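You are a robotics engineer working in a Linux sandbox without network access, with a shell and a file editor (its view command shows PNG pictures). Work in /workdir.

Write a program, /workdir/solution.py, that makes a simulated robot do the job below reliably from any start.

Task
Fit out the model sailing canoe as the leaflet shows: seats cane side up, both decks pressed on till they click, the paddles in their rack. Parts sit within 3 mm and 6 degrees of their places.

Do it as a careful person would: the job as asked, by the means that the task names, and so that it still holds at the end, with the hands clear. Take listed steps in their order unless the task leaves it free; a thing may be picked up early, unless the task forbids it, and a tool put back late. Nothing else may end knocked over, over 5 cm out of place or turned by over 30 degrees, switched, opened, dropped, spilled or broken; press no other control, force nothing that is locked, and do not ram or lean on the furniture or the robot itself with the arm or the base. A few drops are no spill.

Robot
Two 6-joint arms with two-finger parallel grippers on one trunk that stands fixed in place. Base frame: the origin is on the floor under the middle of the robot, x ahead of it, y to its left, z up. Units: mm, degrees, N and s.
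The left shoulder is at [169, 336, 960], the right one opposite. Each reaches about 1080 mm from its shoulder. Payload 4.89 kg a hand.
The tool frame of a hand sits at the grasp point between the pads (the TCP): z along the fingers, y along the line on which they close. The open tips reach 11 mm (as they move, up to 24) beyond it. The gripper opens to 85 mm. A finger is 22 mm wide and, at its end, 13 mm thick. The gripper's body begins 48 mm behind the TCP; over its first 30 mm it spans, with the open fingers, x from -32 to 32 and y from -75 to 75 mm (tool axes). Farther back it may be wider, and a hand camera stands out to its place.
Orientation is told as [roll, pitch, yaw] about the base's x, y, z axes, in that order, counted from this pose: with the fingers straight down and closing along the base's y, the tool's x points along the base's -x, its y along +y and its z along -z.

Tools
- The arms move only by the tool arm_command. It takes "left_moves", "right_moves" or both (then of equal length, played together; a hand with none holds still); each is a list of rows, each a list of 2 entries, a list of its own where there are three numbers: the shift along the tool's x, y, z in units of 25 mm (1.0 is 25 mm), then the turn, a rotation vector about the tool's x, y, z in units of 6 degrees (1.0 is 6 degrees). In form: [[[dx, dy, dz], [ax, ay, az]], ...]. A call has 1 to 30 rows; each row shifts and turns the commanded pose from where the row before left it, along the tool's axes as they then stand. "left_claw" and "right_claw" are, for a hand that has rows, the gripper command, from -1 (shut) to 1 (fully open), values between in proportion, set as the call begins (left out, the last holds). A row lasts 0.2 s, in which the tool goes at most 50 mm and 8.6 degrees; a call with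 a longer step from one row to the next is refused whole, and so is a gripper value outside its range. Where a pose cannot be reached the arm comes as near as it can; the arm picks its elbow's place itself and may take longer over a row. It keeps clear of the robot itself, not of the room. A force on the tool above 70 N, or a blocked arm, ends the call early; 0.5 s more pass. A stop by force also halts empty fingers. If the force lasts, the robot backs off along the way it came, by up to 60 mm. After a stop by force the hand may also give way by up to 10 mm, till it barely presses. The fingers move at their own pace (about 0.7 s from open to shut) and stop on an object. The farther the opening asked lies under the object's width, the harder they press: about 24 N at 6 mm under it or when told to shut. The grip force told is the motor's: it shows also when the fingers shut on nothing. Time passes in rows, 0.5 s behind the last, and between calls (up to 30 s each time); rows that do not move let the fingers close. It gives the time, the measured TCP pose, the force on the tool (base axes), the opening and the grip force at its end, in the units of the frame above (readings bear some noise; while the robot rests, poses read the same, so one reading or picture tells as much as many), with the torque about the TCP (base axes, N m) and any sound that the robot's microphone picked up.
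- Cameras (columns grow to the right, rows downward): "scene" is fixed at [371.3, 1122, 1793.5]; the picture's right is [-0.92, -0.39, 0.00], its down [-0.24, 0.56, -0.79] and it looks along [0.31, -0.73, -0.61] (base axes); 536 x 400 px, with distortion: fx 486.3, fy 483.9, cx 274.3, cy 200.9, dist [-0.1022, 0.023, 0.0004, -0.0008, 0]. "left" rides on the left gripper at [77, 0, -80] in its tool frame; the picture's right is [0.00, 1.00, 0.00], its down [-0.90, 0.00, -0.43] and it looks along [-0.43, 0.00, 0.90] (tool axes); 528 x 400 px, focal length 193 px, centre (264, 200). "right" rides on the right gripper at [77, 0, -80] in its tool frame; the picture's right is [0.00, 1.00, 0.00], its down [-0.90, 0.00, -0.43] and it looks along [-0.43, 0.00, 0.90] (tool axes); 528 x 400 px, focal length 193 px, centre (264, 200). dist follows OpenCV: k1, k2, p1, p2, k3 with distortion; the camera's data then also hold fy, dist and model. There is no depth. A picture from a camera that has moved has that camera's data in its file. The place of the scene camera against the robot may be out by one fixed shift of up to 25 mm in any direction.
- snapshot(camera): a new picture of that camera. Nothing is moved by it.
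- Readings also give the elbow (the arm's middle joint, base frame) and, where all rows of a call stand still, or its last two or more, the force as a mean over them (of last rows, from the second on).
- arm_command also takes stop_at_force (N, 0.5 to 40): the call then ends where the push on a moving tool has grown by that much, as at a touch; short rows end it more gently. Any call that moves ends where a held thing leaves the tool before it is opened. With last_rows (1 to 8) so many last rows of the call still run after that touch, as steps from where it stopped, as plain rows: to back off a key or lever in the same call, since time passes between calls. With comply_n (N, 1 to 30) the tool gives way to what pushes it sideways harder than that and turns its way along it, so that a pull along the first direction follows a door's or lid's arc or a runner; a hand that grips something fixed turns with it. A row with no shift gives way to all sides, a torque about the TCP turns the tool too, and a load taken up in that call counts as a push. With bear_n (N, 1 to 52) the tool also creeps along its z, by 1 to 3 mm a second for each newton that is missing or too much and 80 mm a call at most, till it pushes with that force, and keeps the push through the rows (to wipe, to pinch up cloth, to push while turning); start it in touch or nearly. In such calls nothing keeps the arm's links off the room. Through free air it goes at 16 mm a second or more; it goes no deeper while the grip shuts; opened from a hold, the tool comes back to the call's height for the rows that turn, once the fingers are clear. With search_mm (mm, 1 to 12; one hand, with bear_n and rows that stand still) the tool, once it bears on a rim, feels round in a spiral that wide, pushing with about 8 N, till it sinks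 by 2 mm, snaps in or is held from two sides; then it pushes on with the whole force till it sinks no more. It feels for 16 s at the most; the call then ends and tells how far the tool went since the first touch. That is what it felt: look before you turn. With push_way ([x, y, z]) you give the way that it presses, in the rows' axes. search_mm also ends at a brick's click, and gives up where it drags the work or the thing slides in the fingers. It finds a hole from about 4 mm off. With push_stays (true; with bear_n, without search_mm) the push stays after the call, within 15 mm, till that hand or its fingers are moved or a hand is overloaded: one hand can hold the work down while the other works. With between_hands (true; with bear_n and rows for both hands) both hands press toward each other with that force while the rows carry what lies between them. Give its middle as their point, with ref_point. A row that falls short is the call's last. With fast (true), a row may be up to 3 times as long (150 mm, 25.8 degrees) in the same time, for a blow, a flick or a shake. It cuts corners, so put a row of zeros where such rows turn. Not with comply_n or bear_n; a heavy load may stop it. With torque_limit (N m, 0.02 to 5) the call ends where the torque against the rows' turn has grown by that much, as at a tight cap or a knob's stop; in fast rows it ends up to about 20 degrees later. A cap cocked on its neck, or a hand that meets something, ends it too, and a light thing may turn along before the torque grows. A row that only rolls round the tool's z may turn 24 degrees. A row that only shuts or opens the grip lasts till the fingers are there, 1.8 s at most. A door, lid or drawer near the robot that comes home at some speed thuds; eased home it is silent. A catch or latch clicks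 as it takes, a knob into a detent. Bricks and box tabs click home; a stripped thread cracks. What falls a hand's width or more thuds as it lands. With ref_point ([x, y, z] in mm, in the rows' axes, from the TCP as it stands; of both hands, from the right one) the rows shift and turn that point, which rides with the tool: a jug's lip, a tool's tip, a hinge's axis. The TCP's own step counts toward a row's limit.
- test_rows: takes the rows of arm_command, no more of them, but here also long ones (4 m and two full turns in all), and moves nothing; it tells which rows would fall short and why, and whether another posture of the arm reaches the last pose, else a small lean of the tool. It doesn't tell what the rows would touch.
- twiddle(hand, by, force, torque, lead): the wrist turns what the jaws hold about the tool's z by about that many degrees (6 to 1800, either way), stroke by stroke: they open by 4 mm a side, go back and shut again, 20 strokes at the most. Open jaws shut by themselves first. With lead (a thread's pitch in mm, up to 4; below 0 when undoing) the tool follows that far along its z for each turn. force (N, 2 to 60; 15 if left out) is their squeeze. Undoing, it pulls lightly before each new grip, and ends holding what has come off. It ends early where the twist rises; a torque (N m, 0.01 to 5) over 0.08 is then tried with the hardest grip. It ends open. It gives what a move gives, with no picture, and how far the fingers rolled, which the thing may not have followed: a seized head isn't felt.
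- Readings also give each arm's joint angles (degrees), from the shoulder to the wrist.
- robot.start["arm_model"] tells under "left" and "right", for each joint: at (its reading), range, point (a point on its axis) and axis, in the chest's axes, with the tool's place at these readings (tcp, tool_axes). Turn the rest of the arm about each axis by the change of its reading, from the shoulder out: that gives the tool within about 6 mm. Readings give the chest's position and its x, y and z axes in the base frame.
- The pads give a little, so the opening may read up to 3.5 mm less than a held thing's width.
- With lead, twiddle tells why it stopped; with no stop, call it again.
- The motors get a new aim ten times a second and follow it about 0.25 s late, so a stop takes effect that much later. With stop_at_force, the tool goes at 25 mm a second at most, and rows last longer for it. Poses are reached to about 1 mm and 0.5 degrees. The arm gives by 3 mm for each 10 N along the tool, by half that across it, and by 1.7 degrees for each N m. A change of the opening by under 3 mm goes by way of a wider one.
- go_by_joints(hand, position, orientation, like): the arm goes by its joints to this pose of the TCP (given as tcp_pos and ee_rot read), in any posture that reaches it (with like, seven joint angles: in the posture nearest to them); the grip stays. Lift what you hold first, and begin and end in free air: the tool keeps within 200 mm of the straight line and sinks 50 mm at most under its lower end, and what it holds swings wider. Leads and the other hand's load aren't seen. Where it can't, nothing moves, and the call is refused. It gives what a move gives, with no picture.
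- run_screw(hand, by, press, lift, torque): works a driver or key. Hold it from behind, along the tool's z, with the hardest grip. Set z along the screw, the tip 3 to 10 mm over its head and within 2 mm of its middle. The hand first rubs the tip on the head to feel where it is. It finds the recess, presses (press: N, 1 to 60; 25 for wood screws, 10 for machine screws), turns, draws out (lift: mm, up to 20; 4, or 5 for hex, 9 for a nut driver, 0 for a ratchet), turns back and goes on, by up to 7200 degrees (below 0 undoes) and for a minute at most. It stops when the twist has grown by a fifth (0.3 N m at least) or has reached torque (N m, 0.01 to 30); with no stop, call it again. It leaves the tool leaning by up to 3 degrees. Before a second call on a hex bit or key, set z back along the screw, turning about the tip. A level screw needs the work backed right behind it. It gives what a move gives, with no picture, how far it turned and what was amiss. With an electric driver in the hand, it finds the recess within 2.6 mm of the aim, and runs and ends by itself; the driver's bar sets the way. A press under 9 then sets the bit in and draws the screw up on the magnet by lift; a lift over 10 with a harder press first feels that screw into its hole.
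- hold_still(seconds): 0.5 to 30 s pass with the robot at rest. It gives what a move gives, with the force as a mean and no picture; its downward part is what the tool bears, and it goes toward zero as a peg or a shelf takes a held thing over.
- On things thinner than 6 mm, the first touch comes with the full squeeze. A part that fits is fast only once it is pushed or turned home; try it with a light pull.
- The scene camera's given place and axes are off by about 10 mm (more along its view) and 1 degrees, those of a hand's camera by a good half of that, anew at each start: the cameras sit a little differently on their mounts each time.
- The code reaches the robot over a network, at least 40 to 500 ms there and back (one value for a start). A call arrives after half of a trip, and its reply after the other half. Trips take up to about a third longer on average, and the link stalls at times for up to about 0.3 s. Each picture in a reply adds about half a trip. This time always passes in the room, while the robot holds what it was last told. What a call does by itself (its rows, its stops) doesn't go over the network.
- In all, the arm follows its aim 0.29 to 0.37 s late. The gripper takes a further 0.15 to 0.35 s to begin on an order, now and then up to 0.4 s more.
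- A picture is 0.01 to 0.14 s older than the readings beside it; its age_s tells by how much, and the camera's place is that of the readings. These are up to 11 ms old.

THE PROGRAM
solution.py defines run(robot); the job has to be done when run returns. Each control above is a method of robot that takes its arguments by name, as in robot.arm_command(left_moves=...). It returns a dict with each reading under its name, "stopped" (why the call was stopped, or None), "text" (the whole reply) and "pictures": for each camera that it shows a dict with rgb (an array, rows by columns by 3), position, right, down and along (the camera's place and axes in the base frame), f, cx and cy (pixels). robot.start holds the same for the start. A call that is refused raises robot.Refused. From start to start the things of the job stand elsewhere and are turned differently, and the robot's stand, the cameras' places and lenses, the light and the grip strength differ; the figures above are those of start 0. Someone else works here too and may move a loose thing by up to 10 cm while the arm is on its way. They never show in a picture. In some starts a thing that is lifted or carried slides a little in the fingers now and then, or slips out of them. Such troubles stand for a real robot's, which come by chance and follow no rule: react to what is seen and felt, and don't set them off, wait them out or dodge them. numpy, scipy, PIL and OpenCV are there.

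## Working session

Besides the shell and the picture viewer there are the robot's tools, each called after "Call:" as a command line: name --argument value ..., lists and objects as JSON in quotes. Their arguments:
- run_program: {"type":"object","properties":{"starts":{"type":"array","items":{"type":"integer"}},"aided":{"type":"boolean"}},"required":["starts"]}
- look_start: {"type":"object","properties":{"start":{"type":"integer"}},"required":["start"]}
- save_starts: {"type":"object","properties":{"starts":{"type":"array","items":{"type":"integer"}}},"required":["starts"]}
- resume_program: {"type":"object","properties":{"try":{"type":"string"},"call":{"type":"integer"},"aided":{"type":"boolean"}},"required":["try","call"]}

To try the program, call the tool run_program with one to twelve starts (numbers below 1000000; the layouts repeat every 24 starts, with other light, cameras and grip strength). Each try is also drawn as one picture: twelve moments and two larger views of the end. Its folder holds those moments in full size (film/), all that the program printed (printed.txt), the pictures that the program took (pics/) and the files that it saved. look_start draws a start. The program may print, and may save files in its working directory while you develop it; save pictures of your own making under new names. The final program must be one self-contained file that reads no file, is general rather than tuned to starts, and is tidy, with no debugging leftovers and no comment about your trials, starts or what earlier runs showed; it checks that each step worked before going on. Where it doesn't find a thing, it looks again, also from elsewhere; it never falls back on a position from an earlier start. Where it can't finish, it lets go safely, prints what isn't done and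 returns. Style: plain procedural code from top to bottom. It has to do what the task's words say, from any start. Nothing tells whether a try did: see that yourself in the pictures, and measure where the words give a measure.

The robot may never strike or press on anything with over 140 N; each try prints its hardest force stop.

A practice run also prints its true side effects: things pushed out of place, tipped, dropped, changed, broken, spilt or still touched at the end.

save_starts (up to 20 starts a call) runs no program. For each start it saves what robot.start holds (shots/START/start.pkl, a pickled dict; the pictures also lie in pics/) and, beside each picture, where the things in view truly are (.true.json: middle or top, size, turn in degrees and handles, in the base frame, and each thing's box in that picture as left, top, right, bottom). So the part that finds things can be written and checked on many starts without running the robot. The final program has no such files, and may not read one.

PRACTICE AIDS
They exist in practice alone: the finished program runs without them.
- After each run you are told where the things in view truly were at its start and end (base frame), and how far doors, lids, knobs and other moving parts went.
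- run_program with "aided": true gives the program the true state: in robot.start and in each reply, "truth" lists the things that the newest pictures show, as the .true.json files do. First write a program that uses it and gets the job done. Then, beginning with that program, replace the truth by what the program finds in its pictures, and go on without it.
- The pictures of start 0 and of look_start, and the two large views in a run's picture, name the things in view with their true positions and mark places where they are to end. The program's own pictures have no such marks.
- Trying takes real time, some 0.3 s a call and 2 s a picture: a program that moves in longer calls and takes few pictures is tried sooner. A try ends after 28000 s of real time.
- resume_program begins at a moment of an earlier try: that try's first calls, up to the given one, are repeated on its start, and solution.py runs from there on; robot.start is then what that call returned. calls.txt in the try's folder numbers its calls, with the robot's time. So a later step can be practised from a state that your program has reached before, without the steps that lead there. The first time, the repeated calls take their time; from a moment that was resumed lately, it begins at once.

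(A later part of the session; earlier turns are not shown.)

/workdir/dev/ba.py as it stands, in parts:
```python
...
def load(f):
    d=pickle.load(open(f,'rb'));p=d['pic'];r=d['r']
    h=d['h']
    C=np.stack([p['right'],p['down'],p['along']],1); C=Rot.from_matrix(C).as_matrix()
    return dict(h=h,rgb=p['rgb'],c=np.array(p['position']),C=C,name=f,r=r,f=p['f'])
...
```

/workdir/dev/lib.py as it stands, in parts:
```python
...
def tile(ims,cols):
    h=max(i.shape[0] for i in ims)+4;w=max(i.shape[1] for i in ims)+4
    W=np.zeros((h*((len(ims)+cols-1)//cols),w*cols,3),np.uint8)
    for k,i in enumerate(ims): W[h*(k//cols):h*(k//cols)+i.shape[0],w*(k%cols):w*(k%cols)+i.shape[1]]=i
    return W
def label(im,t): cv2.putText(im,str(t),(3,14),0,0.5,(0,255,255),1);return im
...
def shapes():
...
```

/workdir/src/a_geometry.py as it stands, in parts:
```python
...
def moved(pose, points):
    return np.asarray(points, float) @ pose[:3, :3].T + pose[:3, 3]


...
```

View /workdir/start0/pics/000_scene.png

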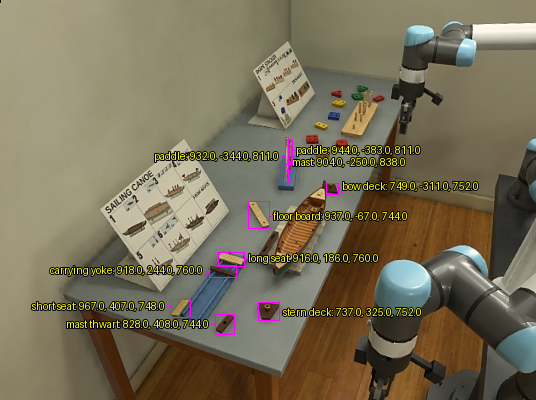

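```bash
cd /workdir && ls pics runs/007_start4 runs/012_start4 && cat runs/011_start4/printed.txt | cut -c1-260 | head -70; cat dev/proto2.py | sed -n 1,200p | tail -32; cat runs/012_start4/printed.txt | cut -c1-260
```

```text
pics:
m.png
m1.png

runs/007_start4:
calls.txt
film
film.png
p00.pkl
p01.pkl
p02.pkl
p03.pkl
p04.pkl
p05.pkl
p06.pkl
p07.pkl
p08.pkl
p09.pkl
p10.pkl
p11.pkl
p12.pkl
p13.pkl
p14.pkl
p15.pkl
p16.pkl
p17.pkl
p18.pkl
p19.pkl
p20.pkl
p21.pkl
p22.pkl
p23.pkl
p24.pkl
pics
printed.txt
q25.pkl
q26.pkl
q27.pkl
q28.pkl
q29.pkl
q30.pkl
q31.pkl
q32.pkl
q33.pkl
q34.pkl
q35.pkl
q36.pkl
q37.pkl
solution.py

runs/012_start4:
calls.txt
end0.pkl
end60.pkl
film
film.png
mast0.pkl
mast1.pkl
mast2.pkl
mast3.pkl
mast4.pkl
paddlea0.pkl
paddlea1.pkl
paddlea2.pkl
paddlea3.pkl
paddlea4.pkl
paddleb0.pkl
paddleb1.pkl
paddleb2.pkl
paddleb3.pkl
paddleb4.pkl
pennant0.pkl
pennant1.pkl
pennant2.pkl
pennant3.pkl
pennant4.pkl
pics
printed.txt
solution.py
== floor board (np.float64(790.7375263006265), np.float64(-9.399700524461416), np.float64(-83.19331986772221)) (np.float64(597.754976273785), np.float64(-14.588730159371872), np.float64(-74.51865005056536))
at 14.5 [912.2, 59.3, 767.9] [-0.1, -20.0, -92.9] F [0.3, 0.6, 0.3] gap 37.5 0.0 []
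shut 16.5 [912.2, 59.3, 768.2] [0.4, -19.9, -93.0] F [0.21, -0.15, 0.56] gap 26.1 24.7 []
lifted 19.7 [893.6, 58.3, 874.3] [0.4, -19.8, -93.0] F [-0.4, 0.3, 0.6] gap 26.1 25.2 []
over 28.0 [697.0, 32.6, 821.4] [0.2, -20.2, -89.9] F [-0.7, 0.4, -0.4] gap 26.1 25.2 []
   goal [697.7  32.8 806.6]
bear 31.6 [697.4, 32.6, 807.3] [0.3, -20.0, -89.9] F [0.13, -0.1, 0.72] gap 26.1 25.1 []
   truth [([698.0, 10.0, 784.0], -90.0, 0)]
== short seat (np.float64(660.7728412752305), np.float64(7.3341181907426405), np.float64(4.66588180925736)) (np.float64(601.9833569539754), np.float64(-14.0664749149145), np.float64(14.066474914914503))
at 51.8 [829.5, 382.8, 764.5] [0.0, 0.1, 12.1] F [-0.6, 0.5, -0.7] gap 38.0 0.1 []
shut 54.0 [829.5, 382.9, 764.6] [0.0, 0.1, 12.1] F [-0.05, 0.12, 0.14] gap 26.1 24.7 []
lifted 57.2 [812.4, 383.1, 874.2] [0.0, 0.1, 12.1] F [-0.1, 0.8, 0.8] gap 26.1 25.0 []
over 66.1 [697.8, 122.0, 842.1] [0.0, 0.2, -0.2] F [-0.3, -0.1, -0.1] gap 26.1 24.6 []
   goal [698.  122.  830.9]
bear 69.8 [697.8, 122.2, 833.5] [0.0, 0.2, -0.2] F [-1.32, 0.13, 1.0] gap 26.1 24.6 []
search 75.4 [696.6, 121.5, 833.6] [0.0, -0.3, -0.3] F [-1.03, 0.11, 4.94] gap 26.1 25.0 ['the left tool went since the first touch: [-1.2, -0.4, 0.2]', 'stopped in row 5 (left hand): it sank and bears again, or is held from two sides; the commanded pose is now
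   truth [([698.0, 122.0, 813.0], 90.0, 0)]
== carrying yoke (np.float64(774.3511224007327), np.float64(-0.7893990157641868), np.float64(13.78939901576419)) (np.float64(655.9446521986057), np.float64(-22.54901956346031), np.float64(22.54901956346031))
at 94.8 [929.9, 274.6, 779.2] [-0.1, 0.3, 12.6] F [0.4, -0.2, -0.1] gap 26.1 0.1 []
shut 96.8 [929.9, 274.6, 779.2] [-0.1, 0.3, 12.6] F [-0.04, 0.03, 0.12] gap 14.2 25.0 []
lifted 100.0 [908.8, 275.1, 891.7] [-0.1, 0.3, 12.6] F [0.6, 0.4, 0.4] gap 14.2 24.9 []
over 106.8 [698.4, 10.1, 839.9] [0.0, 0.2, 0.0] F [-0.2, -0.7, 0.1] gap 14.2 24.5 []
   goal [698.   10.  829.2]
bear 110.4 [698.4, 10.1, 832.8] [-0.1, 0.0, -0.1] F [-0.05, 0.12, 1.71] gap 14.2 25.2 []
search 127.6 [697.6, 9.7, 831.6] [-0.1, -0.8, -0.6] F [0.41, -0.27, 4.53] gap 14.2 24.8 ['the left tool went since the first touch: [-0.8, -0.2, -1.0]']
   truth [([698.0, 10.0, 813.0], -90.0, 0)]
== long seat (np.float64(797.1746726160292), np.float64(-4.383255391710031), np.float64(17.383255391710033)) (np.float64(688.7730670847835), np.float64(-26.51139420853412), np.float64(26.51139420853412))
at 149.0 [943.2, 217.7, 778.9] [0.3, 0.3, 13.0] F [0.5, 0.3, -0.1] gap 38.1 0.1 []
shut 151.0 [943.2, 217.8, 779.0] [0.3, 0.3, 13.0] F [0.11, -0.07, -0.01] gap 25.8 24.9 []
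lifted 154.2 [922.7, 217.1, 889.1] [0.3, 0.4, 13.0] F [0.6, 0.5, -0.6] gap 25.8 25.1 []
over 163.4 [698.6, -48.8, 840.1] [-0.1, 0.1, 0.4] F [-0.1, -0.5, 0.3] gap 25.8 24.6 []
   goal [698.  -48.  828.7]
bear 167.1 [698.4, -48.5, 834.2] [0.0, -0.1, 0.2] F [0.48, 1.25, 1.48] gap 25.8 25.0 []
search 184.6 [700.1, -47.6, 831.3] [0.2, 1.0, 0.2] F [-0.1, 0.11, 4.09] gap 25.8 24.4 ['the left tool went since the first touch: [1.7, 0.6, -0.7]']
   truth [([698.0, -48.0, 813.0], -90.0, 0)]
== mast thwart (np.float64(588.8213100789192), np.float64(8.171656954154875), np.float64(74.82834304584513)) (np.float64(726.1096693094787), np.float64(-30.29889414760261), np.float64(30.29889414760261))
at 207.1 [759.5, 384.3, 765.2] [0.1, 0.1, 82.7] F [-0.7, -0.1, -0.7] gap 32.0 0.0 []
shut 209.1 [759.5, 384.3, 765.2] [0.1, 0.1, 82.7] F [0.23, -0.02, -0.26] gap 19.9 24.7 []
lifted 212.3 [740.6, 383.8, 875.7] [0.1, 0.1, 82.8] F [0.3, 0.4, 0.3] gap 19.9 24.7 []
over 218.7 [697.8, -107.8, 841.7] [0.0, -0.1, -0.1] F [-0.4, -0.5, -0.2] gap 19.9 25.4 []
   goal [ 698.  -108.   831.2]
bear 222.4 [697.9, -107.9, 834.2] [0.0, 0.0, -0.1] F [-0.17, 0.06, 1.82] gap 19.9 24.9 []
search 227.8 [696.7, -107.6, 834.5] [0.2, -0.3, -0.1] F [-0.24, -0.05, 4.84] gap 19.9 24.8 ['the left tool went since the first touch: [-1.1, 0.4, 0.1]', 'stopped in row 5 (left hand): it sank and bears again, or is held from two sides; the commanded pose is n
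   truth [([698.0, -108.0, 813.0], -90.0, 0)]
== stern deck (np.float64(502.81144627870935), np.float64(2.400965468132031), np.float64(-31.40096546813204)) (np.float64(580.0798223803444), np.float64(-8.684053542810748), np.float64(8.684053542810748))
at 249.4 [664.3, 310.4, 771.8] [0.0, 0.0, -28.9] F [-0.8, 1.1, 0.0] gap 27.5 0.1 []
shut 251.4 [664.4, 310.5, 772.3] [0.1, 0.0, -28.9] F [0.12, -0.18, 1.52] gap 16.0 25.3 []
lifted 254.6 [641.0, 311.4, 883.6] [0.0, 0.0, -28.9] F [-1.9, -0.2, -0.2] gap 16.0 24.4 []
over 260.4 [698.3, 187.0, 853.4] [-0.1, 0.0, 0.0] F [0.0, -0.2, 0.7] gap 16.0 25.1 []
   goal [698.  187.  845.6]
bear 264.1 [698.2, 187.1, 846.5] [-0.1, 0.0, 0.0] F [-0.17, -0.01, 1.59] gap 16.0 24.9 ['heard: snap']
press 266.9 [698.2, 187.1, 846.4] [0.0, -0.1, 0.0] F [-4.4, 1.13, 17.87] gap 16.0 25.1 []
stopped None [698.2 187.1 866.4] [697.  187.9 856.7]
   truth [([698.0, 189.0, 826.0], -90.0, 0)]
== bow deck (np.float64(608.6448507914398), np.float64(-2.2523346601166407), np.float64(-83.74766533988335)) (np.float64(587.171221630505), np.float64(10.372113560694487), np.float64(-10.37211356069449))
at 293.4 [771.0, -313.6, 771.9] [-0.1, 0.0, -85.6] F [-0.5, 0.5, -0.3] gap 27.0 0.2 []
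shut 295.4 [770.9, -313.7, 772.5] [-0.2, 0.0, -85.6] F [0.15, 0.15, 1.27] gap 15.4 24.5 []
lifted 298.6 [752.7, -313.4, 883.7] [-0.1, 0.0, -85.6] F [0.0, 0.4, -0.4] gap 15.4 25.0 []
over 308.1 [698.5, -167.4, 854.0] [-0.1, -0.2, 0.1] F [-1.0, 0.6, 0.1] gap 15.4 24.2 []
   goal [ 698.  -167.   845.7]
bear 311.7 [697.9, -166.9, 846.4] [-0.2, -0.2, 0.1] F [-1.05, 0.27, 1.57] gap 15.4 24.8 ['heard: snap']
press 314.5 [697.9, -166.9, 846.2] [-0.1, -0.4, 0.2] F [-5.71, 0.62, 17.78] gap 15.4 24.6 []
stopped None [ 697.9 -166.9  866.2] [ 697.8 -167.   858.1]
   truth [([698.0, -169.0, 826.0], -91.0, 0)]
    snapA(A,name.replace(' ','')+'3')
    A.go(A.p,claw=claw(w+8),hold=3);A.go(A.p+[0,0,20],step=5);A.go(A.p+[0,0,60]);truth(A,name);snapA(A,name.replace(' ','')+'4')

def tall(A,name,foot,Rp,foot2,Rp2,w,ztip,gyaw,tilt,rim,op=12):
    """grasp given in the part frame; ztip: height of the finger tips above the foot"""
    G=rpy(0,-tilt,gyaw); g=np.array([0,0,ztip])-G@[0,0,tipz(w)]
    p,R=foot+Rp@g,Rp@G;p2,R2=foot2+Rp2@g,Rp2@G
    print('==',name,ik(A.h,p,R),ik(A.h,p2,R2))
    A.go([A.p[0],A.p[1],1030]);goyaw(A,[p[0]-60,p[1],1010],R,claw=claw(w+op));sync(A,p+[0,0,30],R)
    A.go(p,R,step=3,stop_at_force=4);sync(A,p,R,2);brief(A,'at')
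    A.go(p,R,claw=-1,hold=3);brief(A,'shut');snapA(A,name+'0')
    A.go(p+Rp[:,2]*25,R,step=3);brief(A,'out');A.go(p+[-20,0,90],R);snapA(A,name+'1');brief(A,'lifted')
    goyaw(A,p2+[0,0,110],R2)
    sync(A,p2+[0,0,rim+3],R2);snapA(A,name+'2');brief(A,'over');print('   goal',np.round(p2,1))
    bear(A,3,25);brief(A,'bear')
    if A.p[2]>p2[2]+rim-3:
        snapA(A,name+'2b');bear(A,4,5,search_mm=3);brief(A,'search')
    bear(A,3,25);brief(A,'bear')
    snapA(A,name+'3')
    A.go(A.p,claw=claw(w+10),hold=3);A.go(A.p+[0,0,25],step=5);A.go(A.p+[0,0,40]);truth(A,name.strip('ab') if name[0]=='p' and name[1]=='a' else name);snapA(A,name+'4')
def run(robot):
    A=Arm(robot,'right')
    hx,hy=698,10
    B=Rz(-96);c=np.array([936,-304,740.])
    def Ry(a): return Rot.from_euler('y',a,degrees=True).as_matrix()
    tall(A,'paddleb',c+B@[41.3,0,6],B@Ry(-2.1),np.array([hx+82,hy+112,758.]),Rz(-180),18,120,180,10,18)
    tall(A,'paddlea',c+B@[0.3,0,6],B@Ry(-2.1),np.array([hx+82,hy+48,758.]),Rz(-180),18,120,180,0,18)
    tall(A,'mast',c+B@[-44,0,6],B@Ry(-3.6),np.array([hx,hy-118,780.]),Rz(-90),8,173,90,0,37)
    tall(A,'pennant',c+B@[85,0,6],B@Ry(2.3),np.array([hx,hy+177,824.]),Rz(90),6,62,-45,10,14)
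    A.go([700,-100,1050],R0)
    for az in (0,60):
        goyaw(A,*view([700,-20,830],az,260,45));snapA(A,'end%d'%az)
== paddleb (np.float64(777.6790483188352), np.float64(-6.035952013631246), np.float64(90.03629648668156)) (np.float64(773.2285797926062), np.float64(29.898453581763093), np.float64(-29.52089092673716))
at 342.4 [932.5, -344.3, 890.0] [0.4, -8.0, 84.1] F [0.4, -0.3, 0.2] gap 30.1 0.1 []
shut 344.5 [932.5, -344.3, 890.1] [0.4, -8.0, 84.1] F [-0.24, -0.25, 0.26] gap 18.0 24.4 []
out 347.2 [932.9, -343.2, 914.0] [0.4, -8.0, 84.1] F [0.2, 0.9, 0.5] gap 18.0 24.7 []
lifted 348.4 [913.1, -345.8, 980.1] [0.4, -8.0, 84.1] F [0.2, -0.6, -0.4] gap 18.0 24.6 []
over 358.4 [776.6, 121.9, 921.6] [0.1, -10.2, 0.3] F [-0.1, 0.0, -0.6] gap 18.0 25.0 []
   goal [775.8 122.  901.7]
bear 364.3 [775.8, 121.7, 904.9] [0.0, -10.2, 0.3] F [-0.21, 0.0, 1.26] gap 18.0 25.3 []
bear 370.1 [775.9, 121.8, 904.9] [0.0, -10.2, 0.3] F [-0.17, -0.12, 2.87] gap 18.0 24.7 []
   truth [([936.0, -301.0, 811.0], -6.0, 3), ([777.0, 122.0, 826.0], -90.0, 3)]
== paddlea (np.float64(795.6609950527128), np.float64(-0.2762708434840492), np.float64(84.27244973461308)) (np.float64(775.9184976542575), np.float64(24.65991237787452), np.float64(-24.65991237787452))
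at 392.2 [936.7, -298.7, 889.6] [0.1, 2.2, 83.6] F [0.0, 0.1, 0.5] gap 29.9 0.2 []
shut 394.4 [936.7, -298.8, 889.7] [0.1, 2.3, 83.6] F [-0.12, -0.06, 0.11] gap 17.9 25.0 []
out 397.0 [936.2, -298.5, 914.1] [0.1, 2.2, 83.6] F [-0.6, -0.2, -0.8] gap 17.9 25.4 []
lifted 398.2 [915.7, -298.3, 978.6] [0.2, 2.2, 83.6] F [-0.5, -0.9, 0.0] gap 17.9 24.8 []
over 407.8 [779.5, 58.5, 922.8] [-0.4, -0.2, -0.1] F [-0.4, -0.3, -0.1] gap 17.9 25.2 []
   goal [780.   58.  902.1]
bear 413.7 [779.9, 58.6, 904.5] [-0.3, -0.2, -0.1] F [-0.19, -0.09, 1.26] gap 17.9 24.8 []
bear 419.4 [779.8, 58.6, 904.5] [-0.3, -0.2, -0.2] F [-0.24, -0.1, 2.85] gap 17.9 25.5 []
   truth [([777.0, 58.0, 826.0], -90.0, 3), ([777.0, 122.0, 826.0], -90.0, 3)]
== mast (np.float64(824.500210476177), np.float64(3.4295056124665546), np.float64(-9.44781357659613)) (np.float64(651.2505551379471), np.float64(15.184264462514058), np.float64(-15.184264462514058))
stopped None [ 941.89355418 -247.92657764  972.81087085] [ 922.3 -247.6  981.7]
stopped None [ 941.89355418 -247.92657764  972.81087085] [ 923.8 -248.2  980.1]
stopped None [ 941.89355418 -247.92657764  972.81087085] [ 924.8 -247.5  978.8]
stopped None [ 941.89355418 -247.92657764  972.81087085] [ 925.7 -248.   978.1]
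stopped None [ 941.89355418 -247.92657764  972.81087085] [ 927.  -248.8  977.5]
at 440.2 [936.4, -248.6, 943.8] [-3.5, -0.5, -5.8] F [-0.2, 0.4, 0.0] gap 20.3 0.1 ['right hand out of reach, approached as far as the arm can: row 1 (row 1: joint 3 at its end (1 is at the shoulder); short by 5.0 mm and 1.0 degrees)']
shut 442.2 [936.4, -248.7, 943.8] [-3.4, -0.5, -5.8] F [-0.06, 0.02, 0.22] gap 7.8 24.8 []
stopped None [ 942.05763909 -246.36541397  967.76153906] [ 935.8 -249.   953. ]
out 443.9 [935.8, -249.0, 953.0] [-3.2, -0.9, -5.8] F [-0.8, -0.2, 0.1] gap 7.8 24.9 ['right hand out of reach, approached as far as the arm can: row 4 (row 4: joint 3 at its end (1 is at the shoulder); short by 4.0 mm and 0.0 degrees)']
stopped None [ 921.89355418 -247.92657764 1032.81087085] [ 931.1 -249.3  969.6]
lifted 444.8 [931.1, -249.3, 969.6] [-3.7, -1.1, -5.8] F [0.8, 0.7, 0.5] gap 7.8 24.8 ['right hand out of reach, approached as far as the arm can: row 1 (row 1: joint 3 at its end (1 is at the shoulder); short by 9.0 mm and 0.0 degrees)']
over 450.3 [697.8, -108.4, 1017.0] [0.2, 0.1, 0.2] F [0.7, 0.2, -0.5] gap 7.8 24.6 []
   goal [ 698.  -108.   977.2]
bear 456.1 [697.5, -108.4, 987.0] [0.2, 0.1, 0.2] F [0.06, 0.07, 0.11] gap 7.8 24.7 []
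bear 461.9 [697.4, -108.4, 987.0] [0.2, 0.1, 0.2] F [-0.02, 0.08, 2.62] gap 7.8 24.8 []
   truth [([773.0, -46.0, 791.0], -29.0, 99)]
== pennant (np.float64(803.2692233756012), np.float64(-5.513159092899646), np.float64(-135.6378380577893)) (np.float64(744.9602389759655), np.float64(34.253362517688345), np.float64(10.587090351846365))
at 485.1 [929.8, -390.0, 831.4] [-1.5, -8.3, -140.8] F [1.0, 0.0, -0.3] gap 17.7 0.1 []
shut 487.1 [929.7, -389.9, 831.4] [-1.6, -8.2, -140.4] F [-0.16, 0.42, -0.01] gap 6.0 23.2 []
out 489.7 [930.2, -391.1, 856.7] [-1.5, -8.3, -140.5] F [-0.2, 0.4, -0.9] gap 6.0 23.1 []
lifted 490.9 [911.0, -389.9, 922.2] [-1.5, -8.2, -140.5] F [0.0, 0.1, 0.2] gap 6.0 23.5 []
stopped None [ 695.02853514  184.02853514 1019.83234762] [ 868.4 -275.3  940.4]
stopped None [695.02853514 184.02853514 926.83234762] [ 868.1 -274.4  940.4]
stopped None [695.02853514 184.02853514 926.83234762] [ 866.9 -274.   940.4]
stopped None [695.02853514 184.02853514 926.83234762] [ 866.3 -272.4  940.1]
stopped None [695.02853514 184.02853514 926.83234762] [ 866.1 -271.5  940.3]
stopped None [695.02853514 184.02853514 926.83234762] [ 864.5 -270.7  939.8]
over 497.6 [864.5, -270.7, 939.8] [-3.7, -8.8, -174.7] F [-0.5, -0.5, -0.8] gap 6.0 23.4 ['right hand out of reach, approached as far as the arm can: row 1 (row 1: joint 6 at its end (1 is at the shoulder); short by 28.0 mm and 8.0 degrees)']
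   goal [695.  184.  909.8]
bear 503.4 [864.6, -270.5, 908.4] [-3.7, -8.8, -174.7] F [0.22, -0.01, -0.06] gap 6.0 23.2 []
bear 509.2 [864.5, -270.5, 876.6] [-3.7, -8.8, -174.7] F [0.2, 0.01, -0.18] gap 6.0 23.3 []
   truth [([835.0, -342.0, 742.0], -103.0, 90)]
```

```bash
cd /workdir/dev && export OMP_NUM_THREADS=1 OPENBLAS_NUM_THREADS=1 && cat > top.py <<'EOF'
from lib import *
def topview(w,size=(1150,560),extra=()):
    im=np.full((size[1],size[0],3),235,np.uint8)
    f=lambda P:np.c_[560-P[:,1],1130-P[:,0]]
    for n,T in w['poses'].items():
        sh=w['shapes'][n];C=moved(T,sh['corners'])
        for s in sh['solids']:
            cv2.polylines(im,[cv2.convexHull(f(C[s]).round().astype(np.int32))],True,(150,150,150) if n=='hull' else (200,0,0) if n in('rest','block') else (0,0,160),1)
    return im
if __name__=='__main__':
    PP=pickle.load(open('poses.pkl','rb'))
    ims=[label(cv2.resize(topview(dict(shapes=shapes(),poses=PP[s])),None,fx=.42,fy=.42,interpolation=cv2.INTER_AREA),s) for s in range(24)]
    cv2.imwrite('/tmp/top.png',tile(ims,4))
EOF
python3 top.py
```

```text
(no output)
```

View /tmp/top.png

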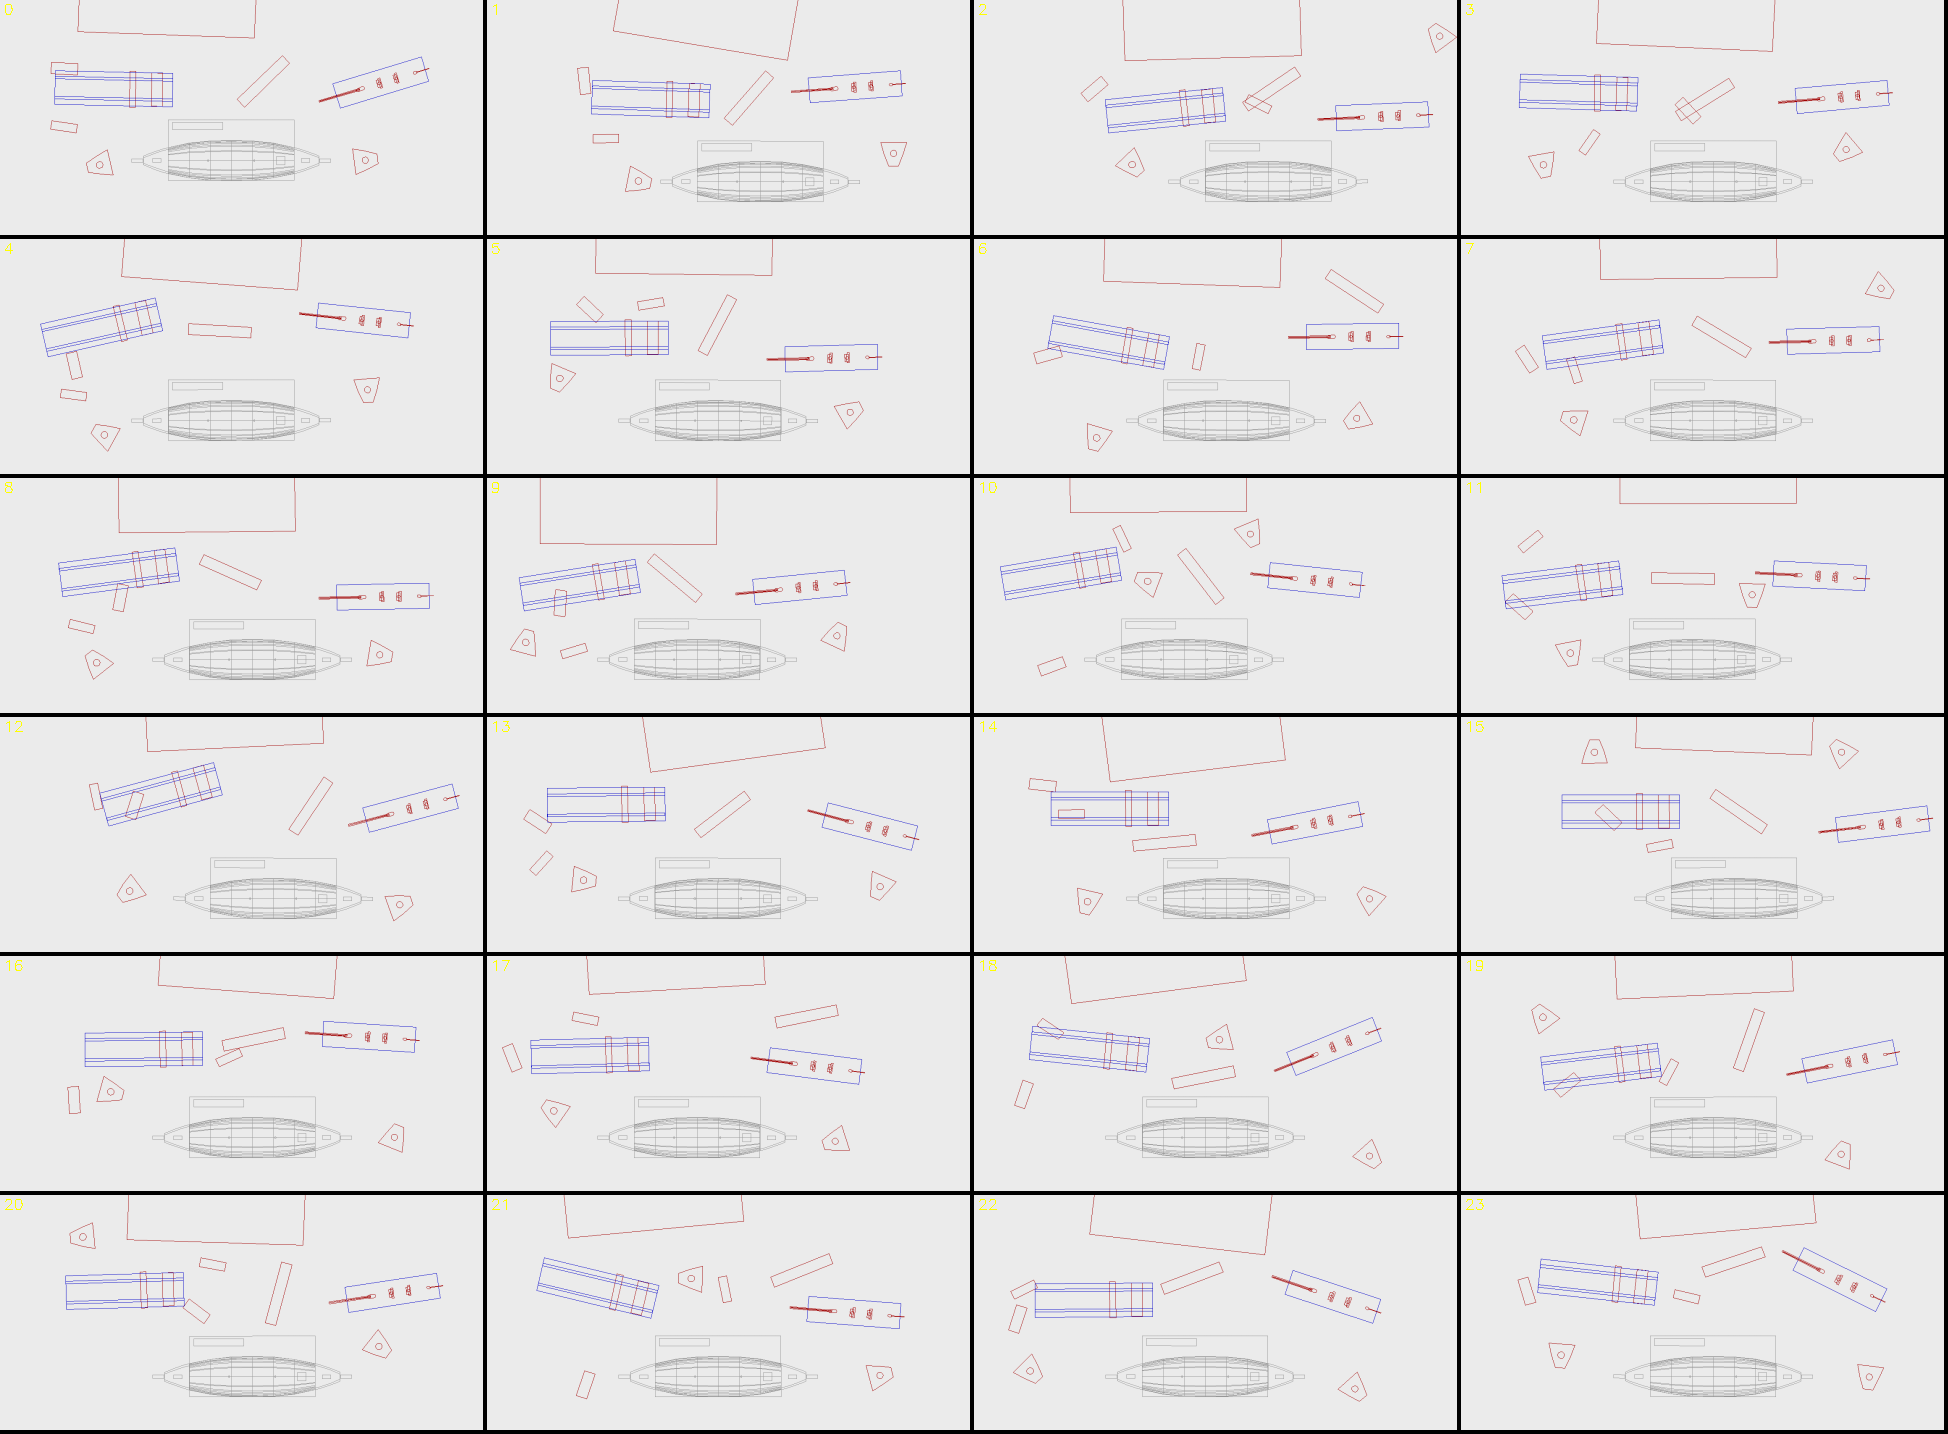

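```bash
cd /workdir/dev && export OMP_NUM_THREADS=1 OPENBLAS_NUM_THREADS=1 && df -h /workdir /tmp | cat; cat > t1.py <<'EOF'
from lib import *
for s in (0,1,5,9,17):
    d=pickle.load(open('/workdir/shots/%d/start.pkl'%s,'rb'))
    print(s,d['chest position'],d['chest axes'],d['left_tcp_pos'],d['right_tcp_pos'],d['left_ee_rot'],d['left_finger_gap'])
print([k for k in d]);print(d['arm_model']['left'])
print({k:len(v['cloud']) for k,v in shapes().items()})
ims=[]
for n in ['floorboard','shortseat','carryingyoke','mastthwart','sterndeck']:
    for k in (2,4):
        d=pickle.load(open('/workdir/runs/011_start4/%s%d.pkl'%(n,k),'rb'));ims.append(d['pic']['rgb'][40:360,84:444,::-1])
for f in ('paddlea2','pennant1'):
    d=pickle.load(open('/workdir/runs/012_start4/%s.pkl'%f,'rb'));ims.append(d['pic']['rgb'][40:360,84:444,::-1])
cv2.imwrite('/tmp/a.png',tile(ims,4))
EOF
python3 t1.py
```

```text
Filesystem      Size  Used Avail Use% Mounted on
/dev/vda        252G  2.3G   79G   3% /
/dev/vda        252G  2.3G   79G   3% /
0 [0.1, -0.1, 959.9] [[1.0, 0.0, 0.0], [0.0, 1.0, 0.0], [0.0, 0.0, 1.0]] [383.1, 618.7, 996.0] [504.7, -243.8, 1092.0] [0.0, 0.0, 0.0] 85.1
1 [0.0, -0.0, 960.1] [[1.0, 0.0, 0.0], [0.0, 1.0, 0.0], [0.0, 0.0, 1.0]] [628.1, 172.0, 1063.8] [591.8, -274.4, 1020.0] [0.0, 0.0, 0.0] 85.0
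5 [-0.1, 0.1, 960.0] [[1.0, 0.0, 0.0], [0.0, 1.0, 0.0], [0.0, 0.0, 1.0]] [648.4, 337.1, 1054.5] [657.6, -285.2, 1022.0] [0.0, 0.0, 0.0] 85.4
9 [0.0, 0.3, 960.1] [[1.0, 0.0, 0.0], [0.0, 1.0, 0.0], [0.0, 0.0, 1.0]] [651.5, 349.2, 1084.4] [536.3, -162.7, 1073.1] [0.0, 0.0, 0.0] 85.1
17 [0.1, 0.0, 960.0] [[1.0, 0.0, 0.0], [0.0, 1.0, 0.0], [0.0, 0.0, 1.0]] [566.8, 269.9, 1018.8] [657.1, -244.7, 1064.8] [0.0, 0.0, 0.0] 85.2
['stopped', 'text', 'time', 'left_tcp_pos', 'left_ee_rot', 'left_ft_force', 'left_ft_torque', 'left_finger_gap', 'left_finger_force', 'left_joint angles', 'left_elbow', 'right_tcp_pos', 'right_ee_rot', 'right_ft_force', 'right_ft_torque', 'right_finger_gap', 'right_finger_force', 'right_joint angles', 'right_elbow', 'chest position', 'chest axes', 'pictures', 'arm_model']
{'at': [1.81, 5.24, 0.0, 102.95, 108.2, 89.98, 1.82], 'range': [[-170.0, 170.0], [-95.0, 112.0], [0.0, 0.0], [2.0, 164.0], [-66.0, 273.0], [-170.0, 170.0], [-175.0, 175.0]], 'point': [[60.0, 420.0, 0.0], [55.7, 282.1, 0.0], [55.7, 282.1, 0.0], [98.6, 411.8, 423.2], [470.8, 400.0, 300.9], [466.8, 273.1, 300.9], [566.8, 269.9, 200.9]], 'axis': [[0.0, 0.0, -1.0], [0.0315, 0.9995, 0.0], [0.0, 0.0, 0.0], [0.0315, 0.9995, 0.0], [-0.0315, -0.9995, 0.0], [0.9995, -0.0315, 0.0002], [-0.0002, 0.0003, 1.0]], 'slides': [False, False, False, False, False, False, False], 'tcp': [566.8, 269.9, 58.9], 'tool_axes': [[-1.0, -0.0002, -0.0002], [-0.0002, 1.0, -0.0003], [0.0002, -0.0003, -1.0]]}
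{'hull': 15454, 'rest': 4109, 'block': 2272, 'leaflet': 3411, 'floor board': 1784, 'short seat': 817, 'long seat': 968, 'yoke': 767, 'mast thwart': 672, 'bow deck': 1301, 'stern deck': 1331, 'first paddle': 1089, 'second paddle': 1089, 'mast': 1976, 'pennant': 753}
```

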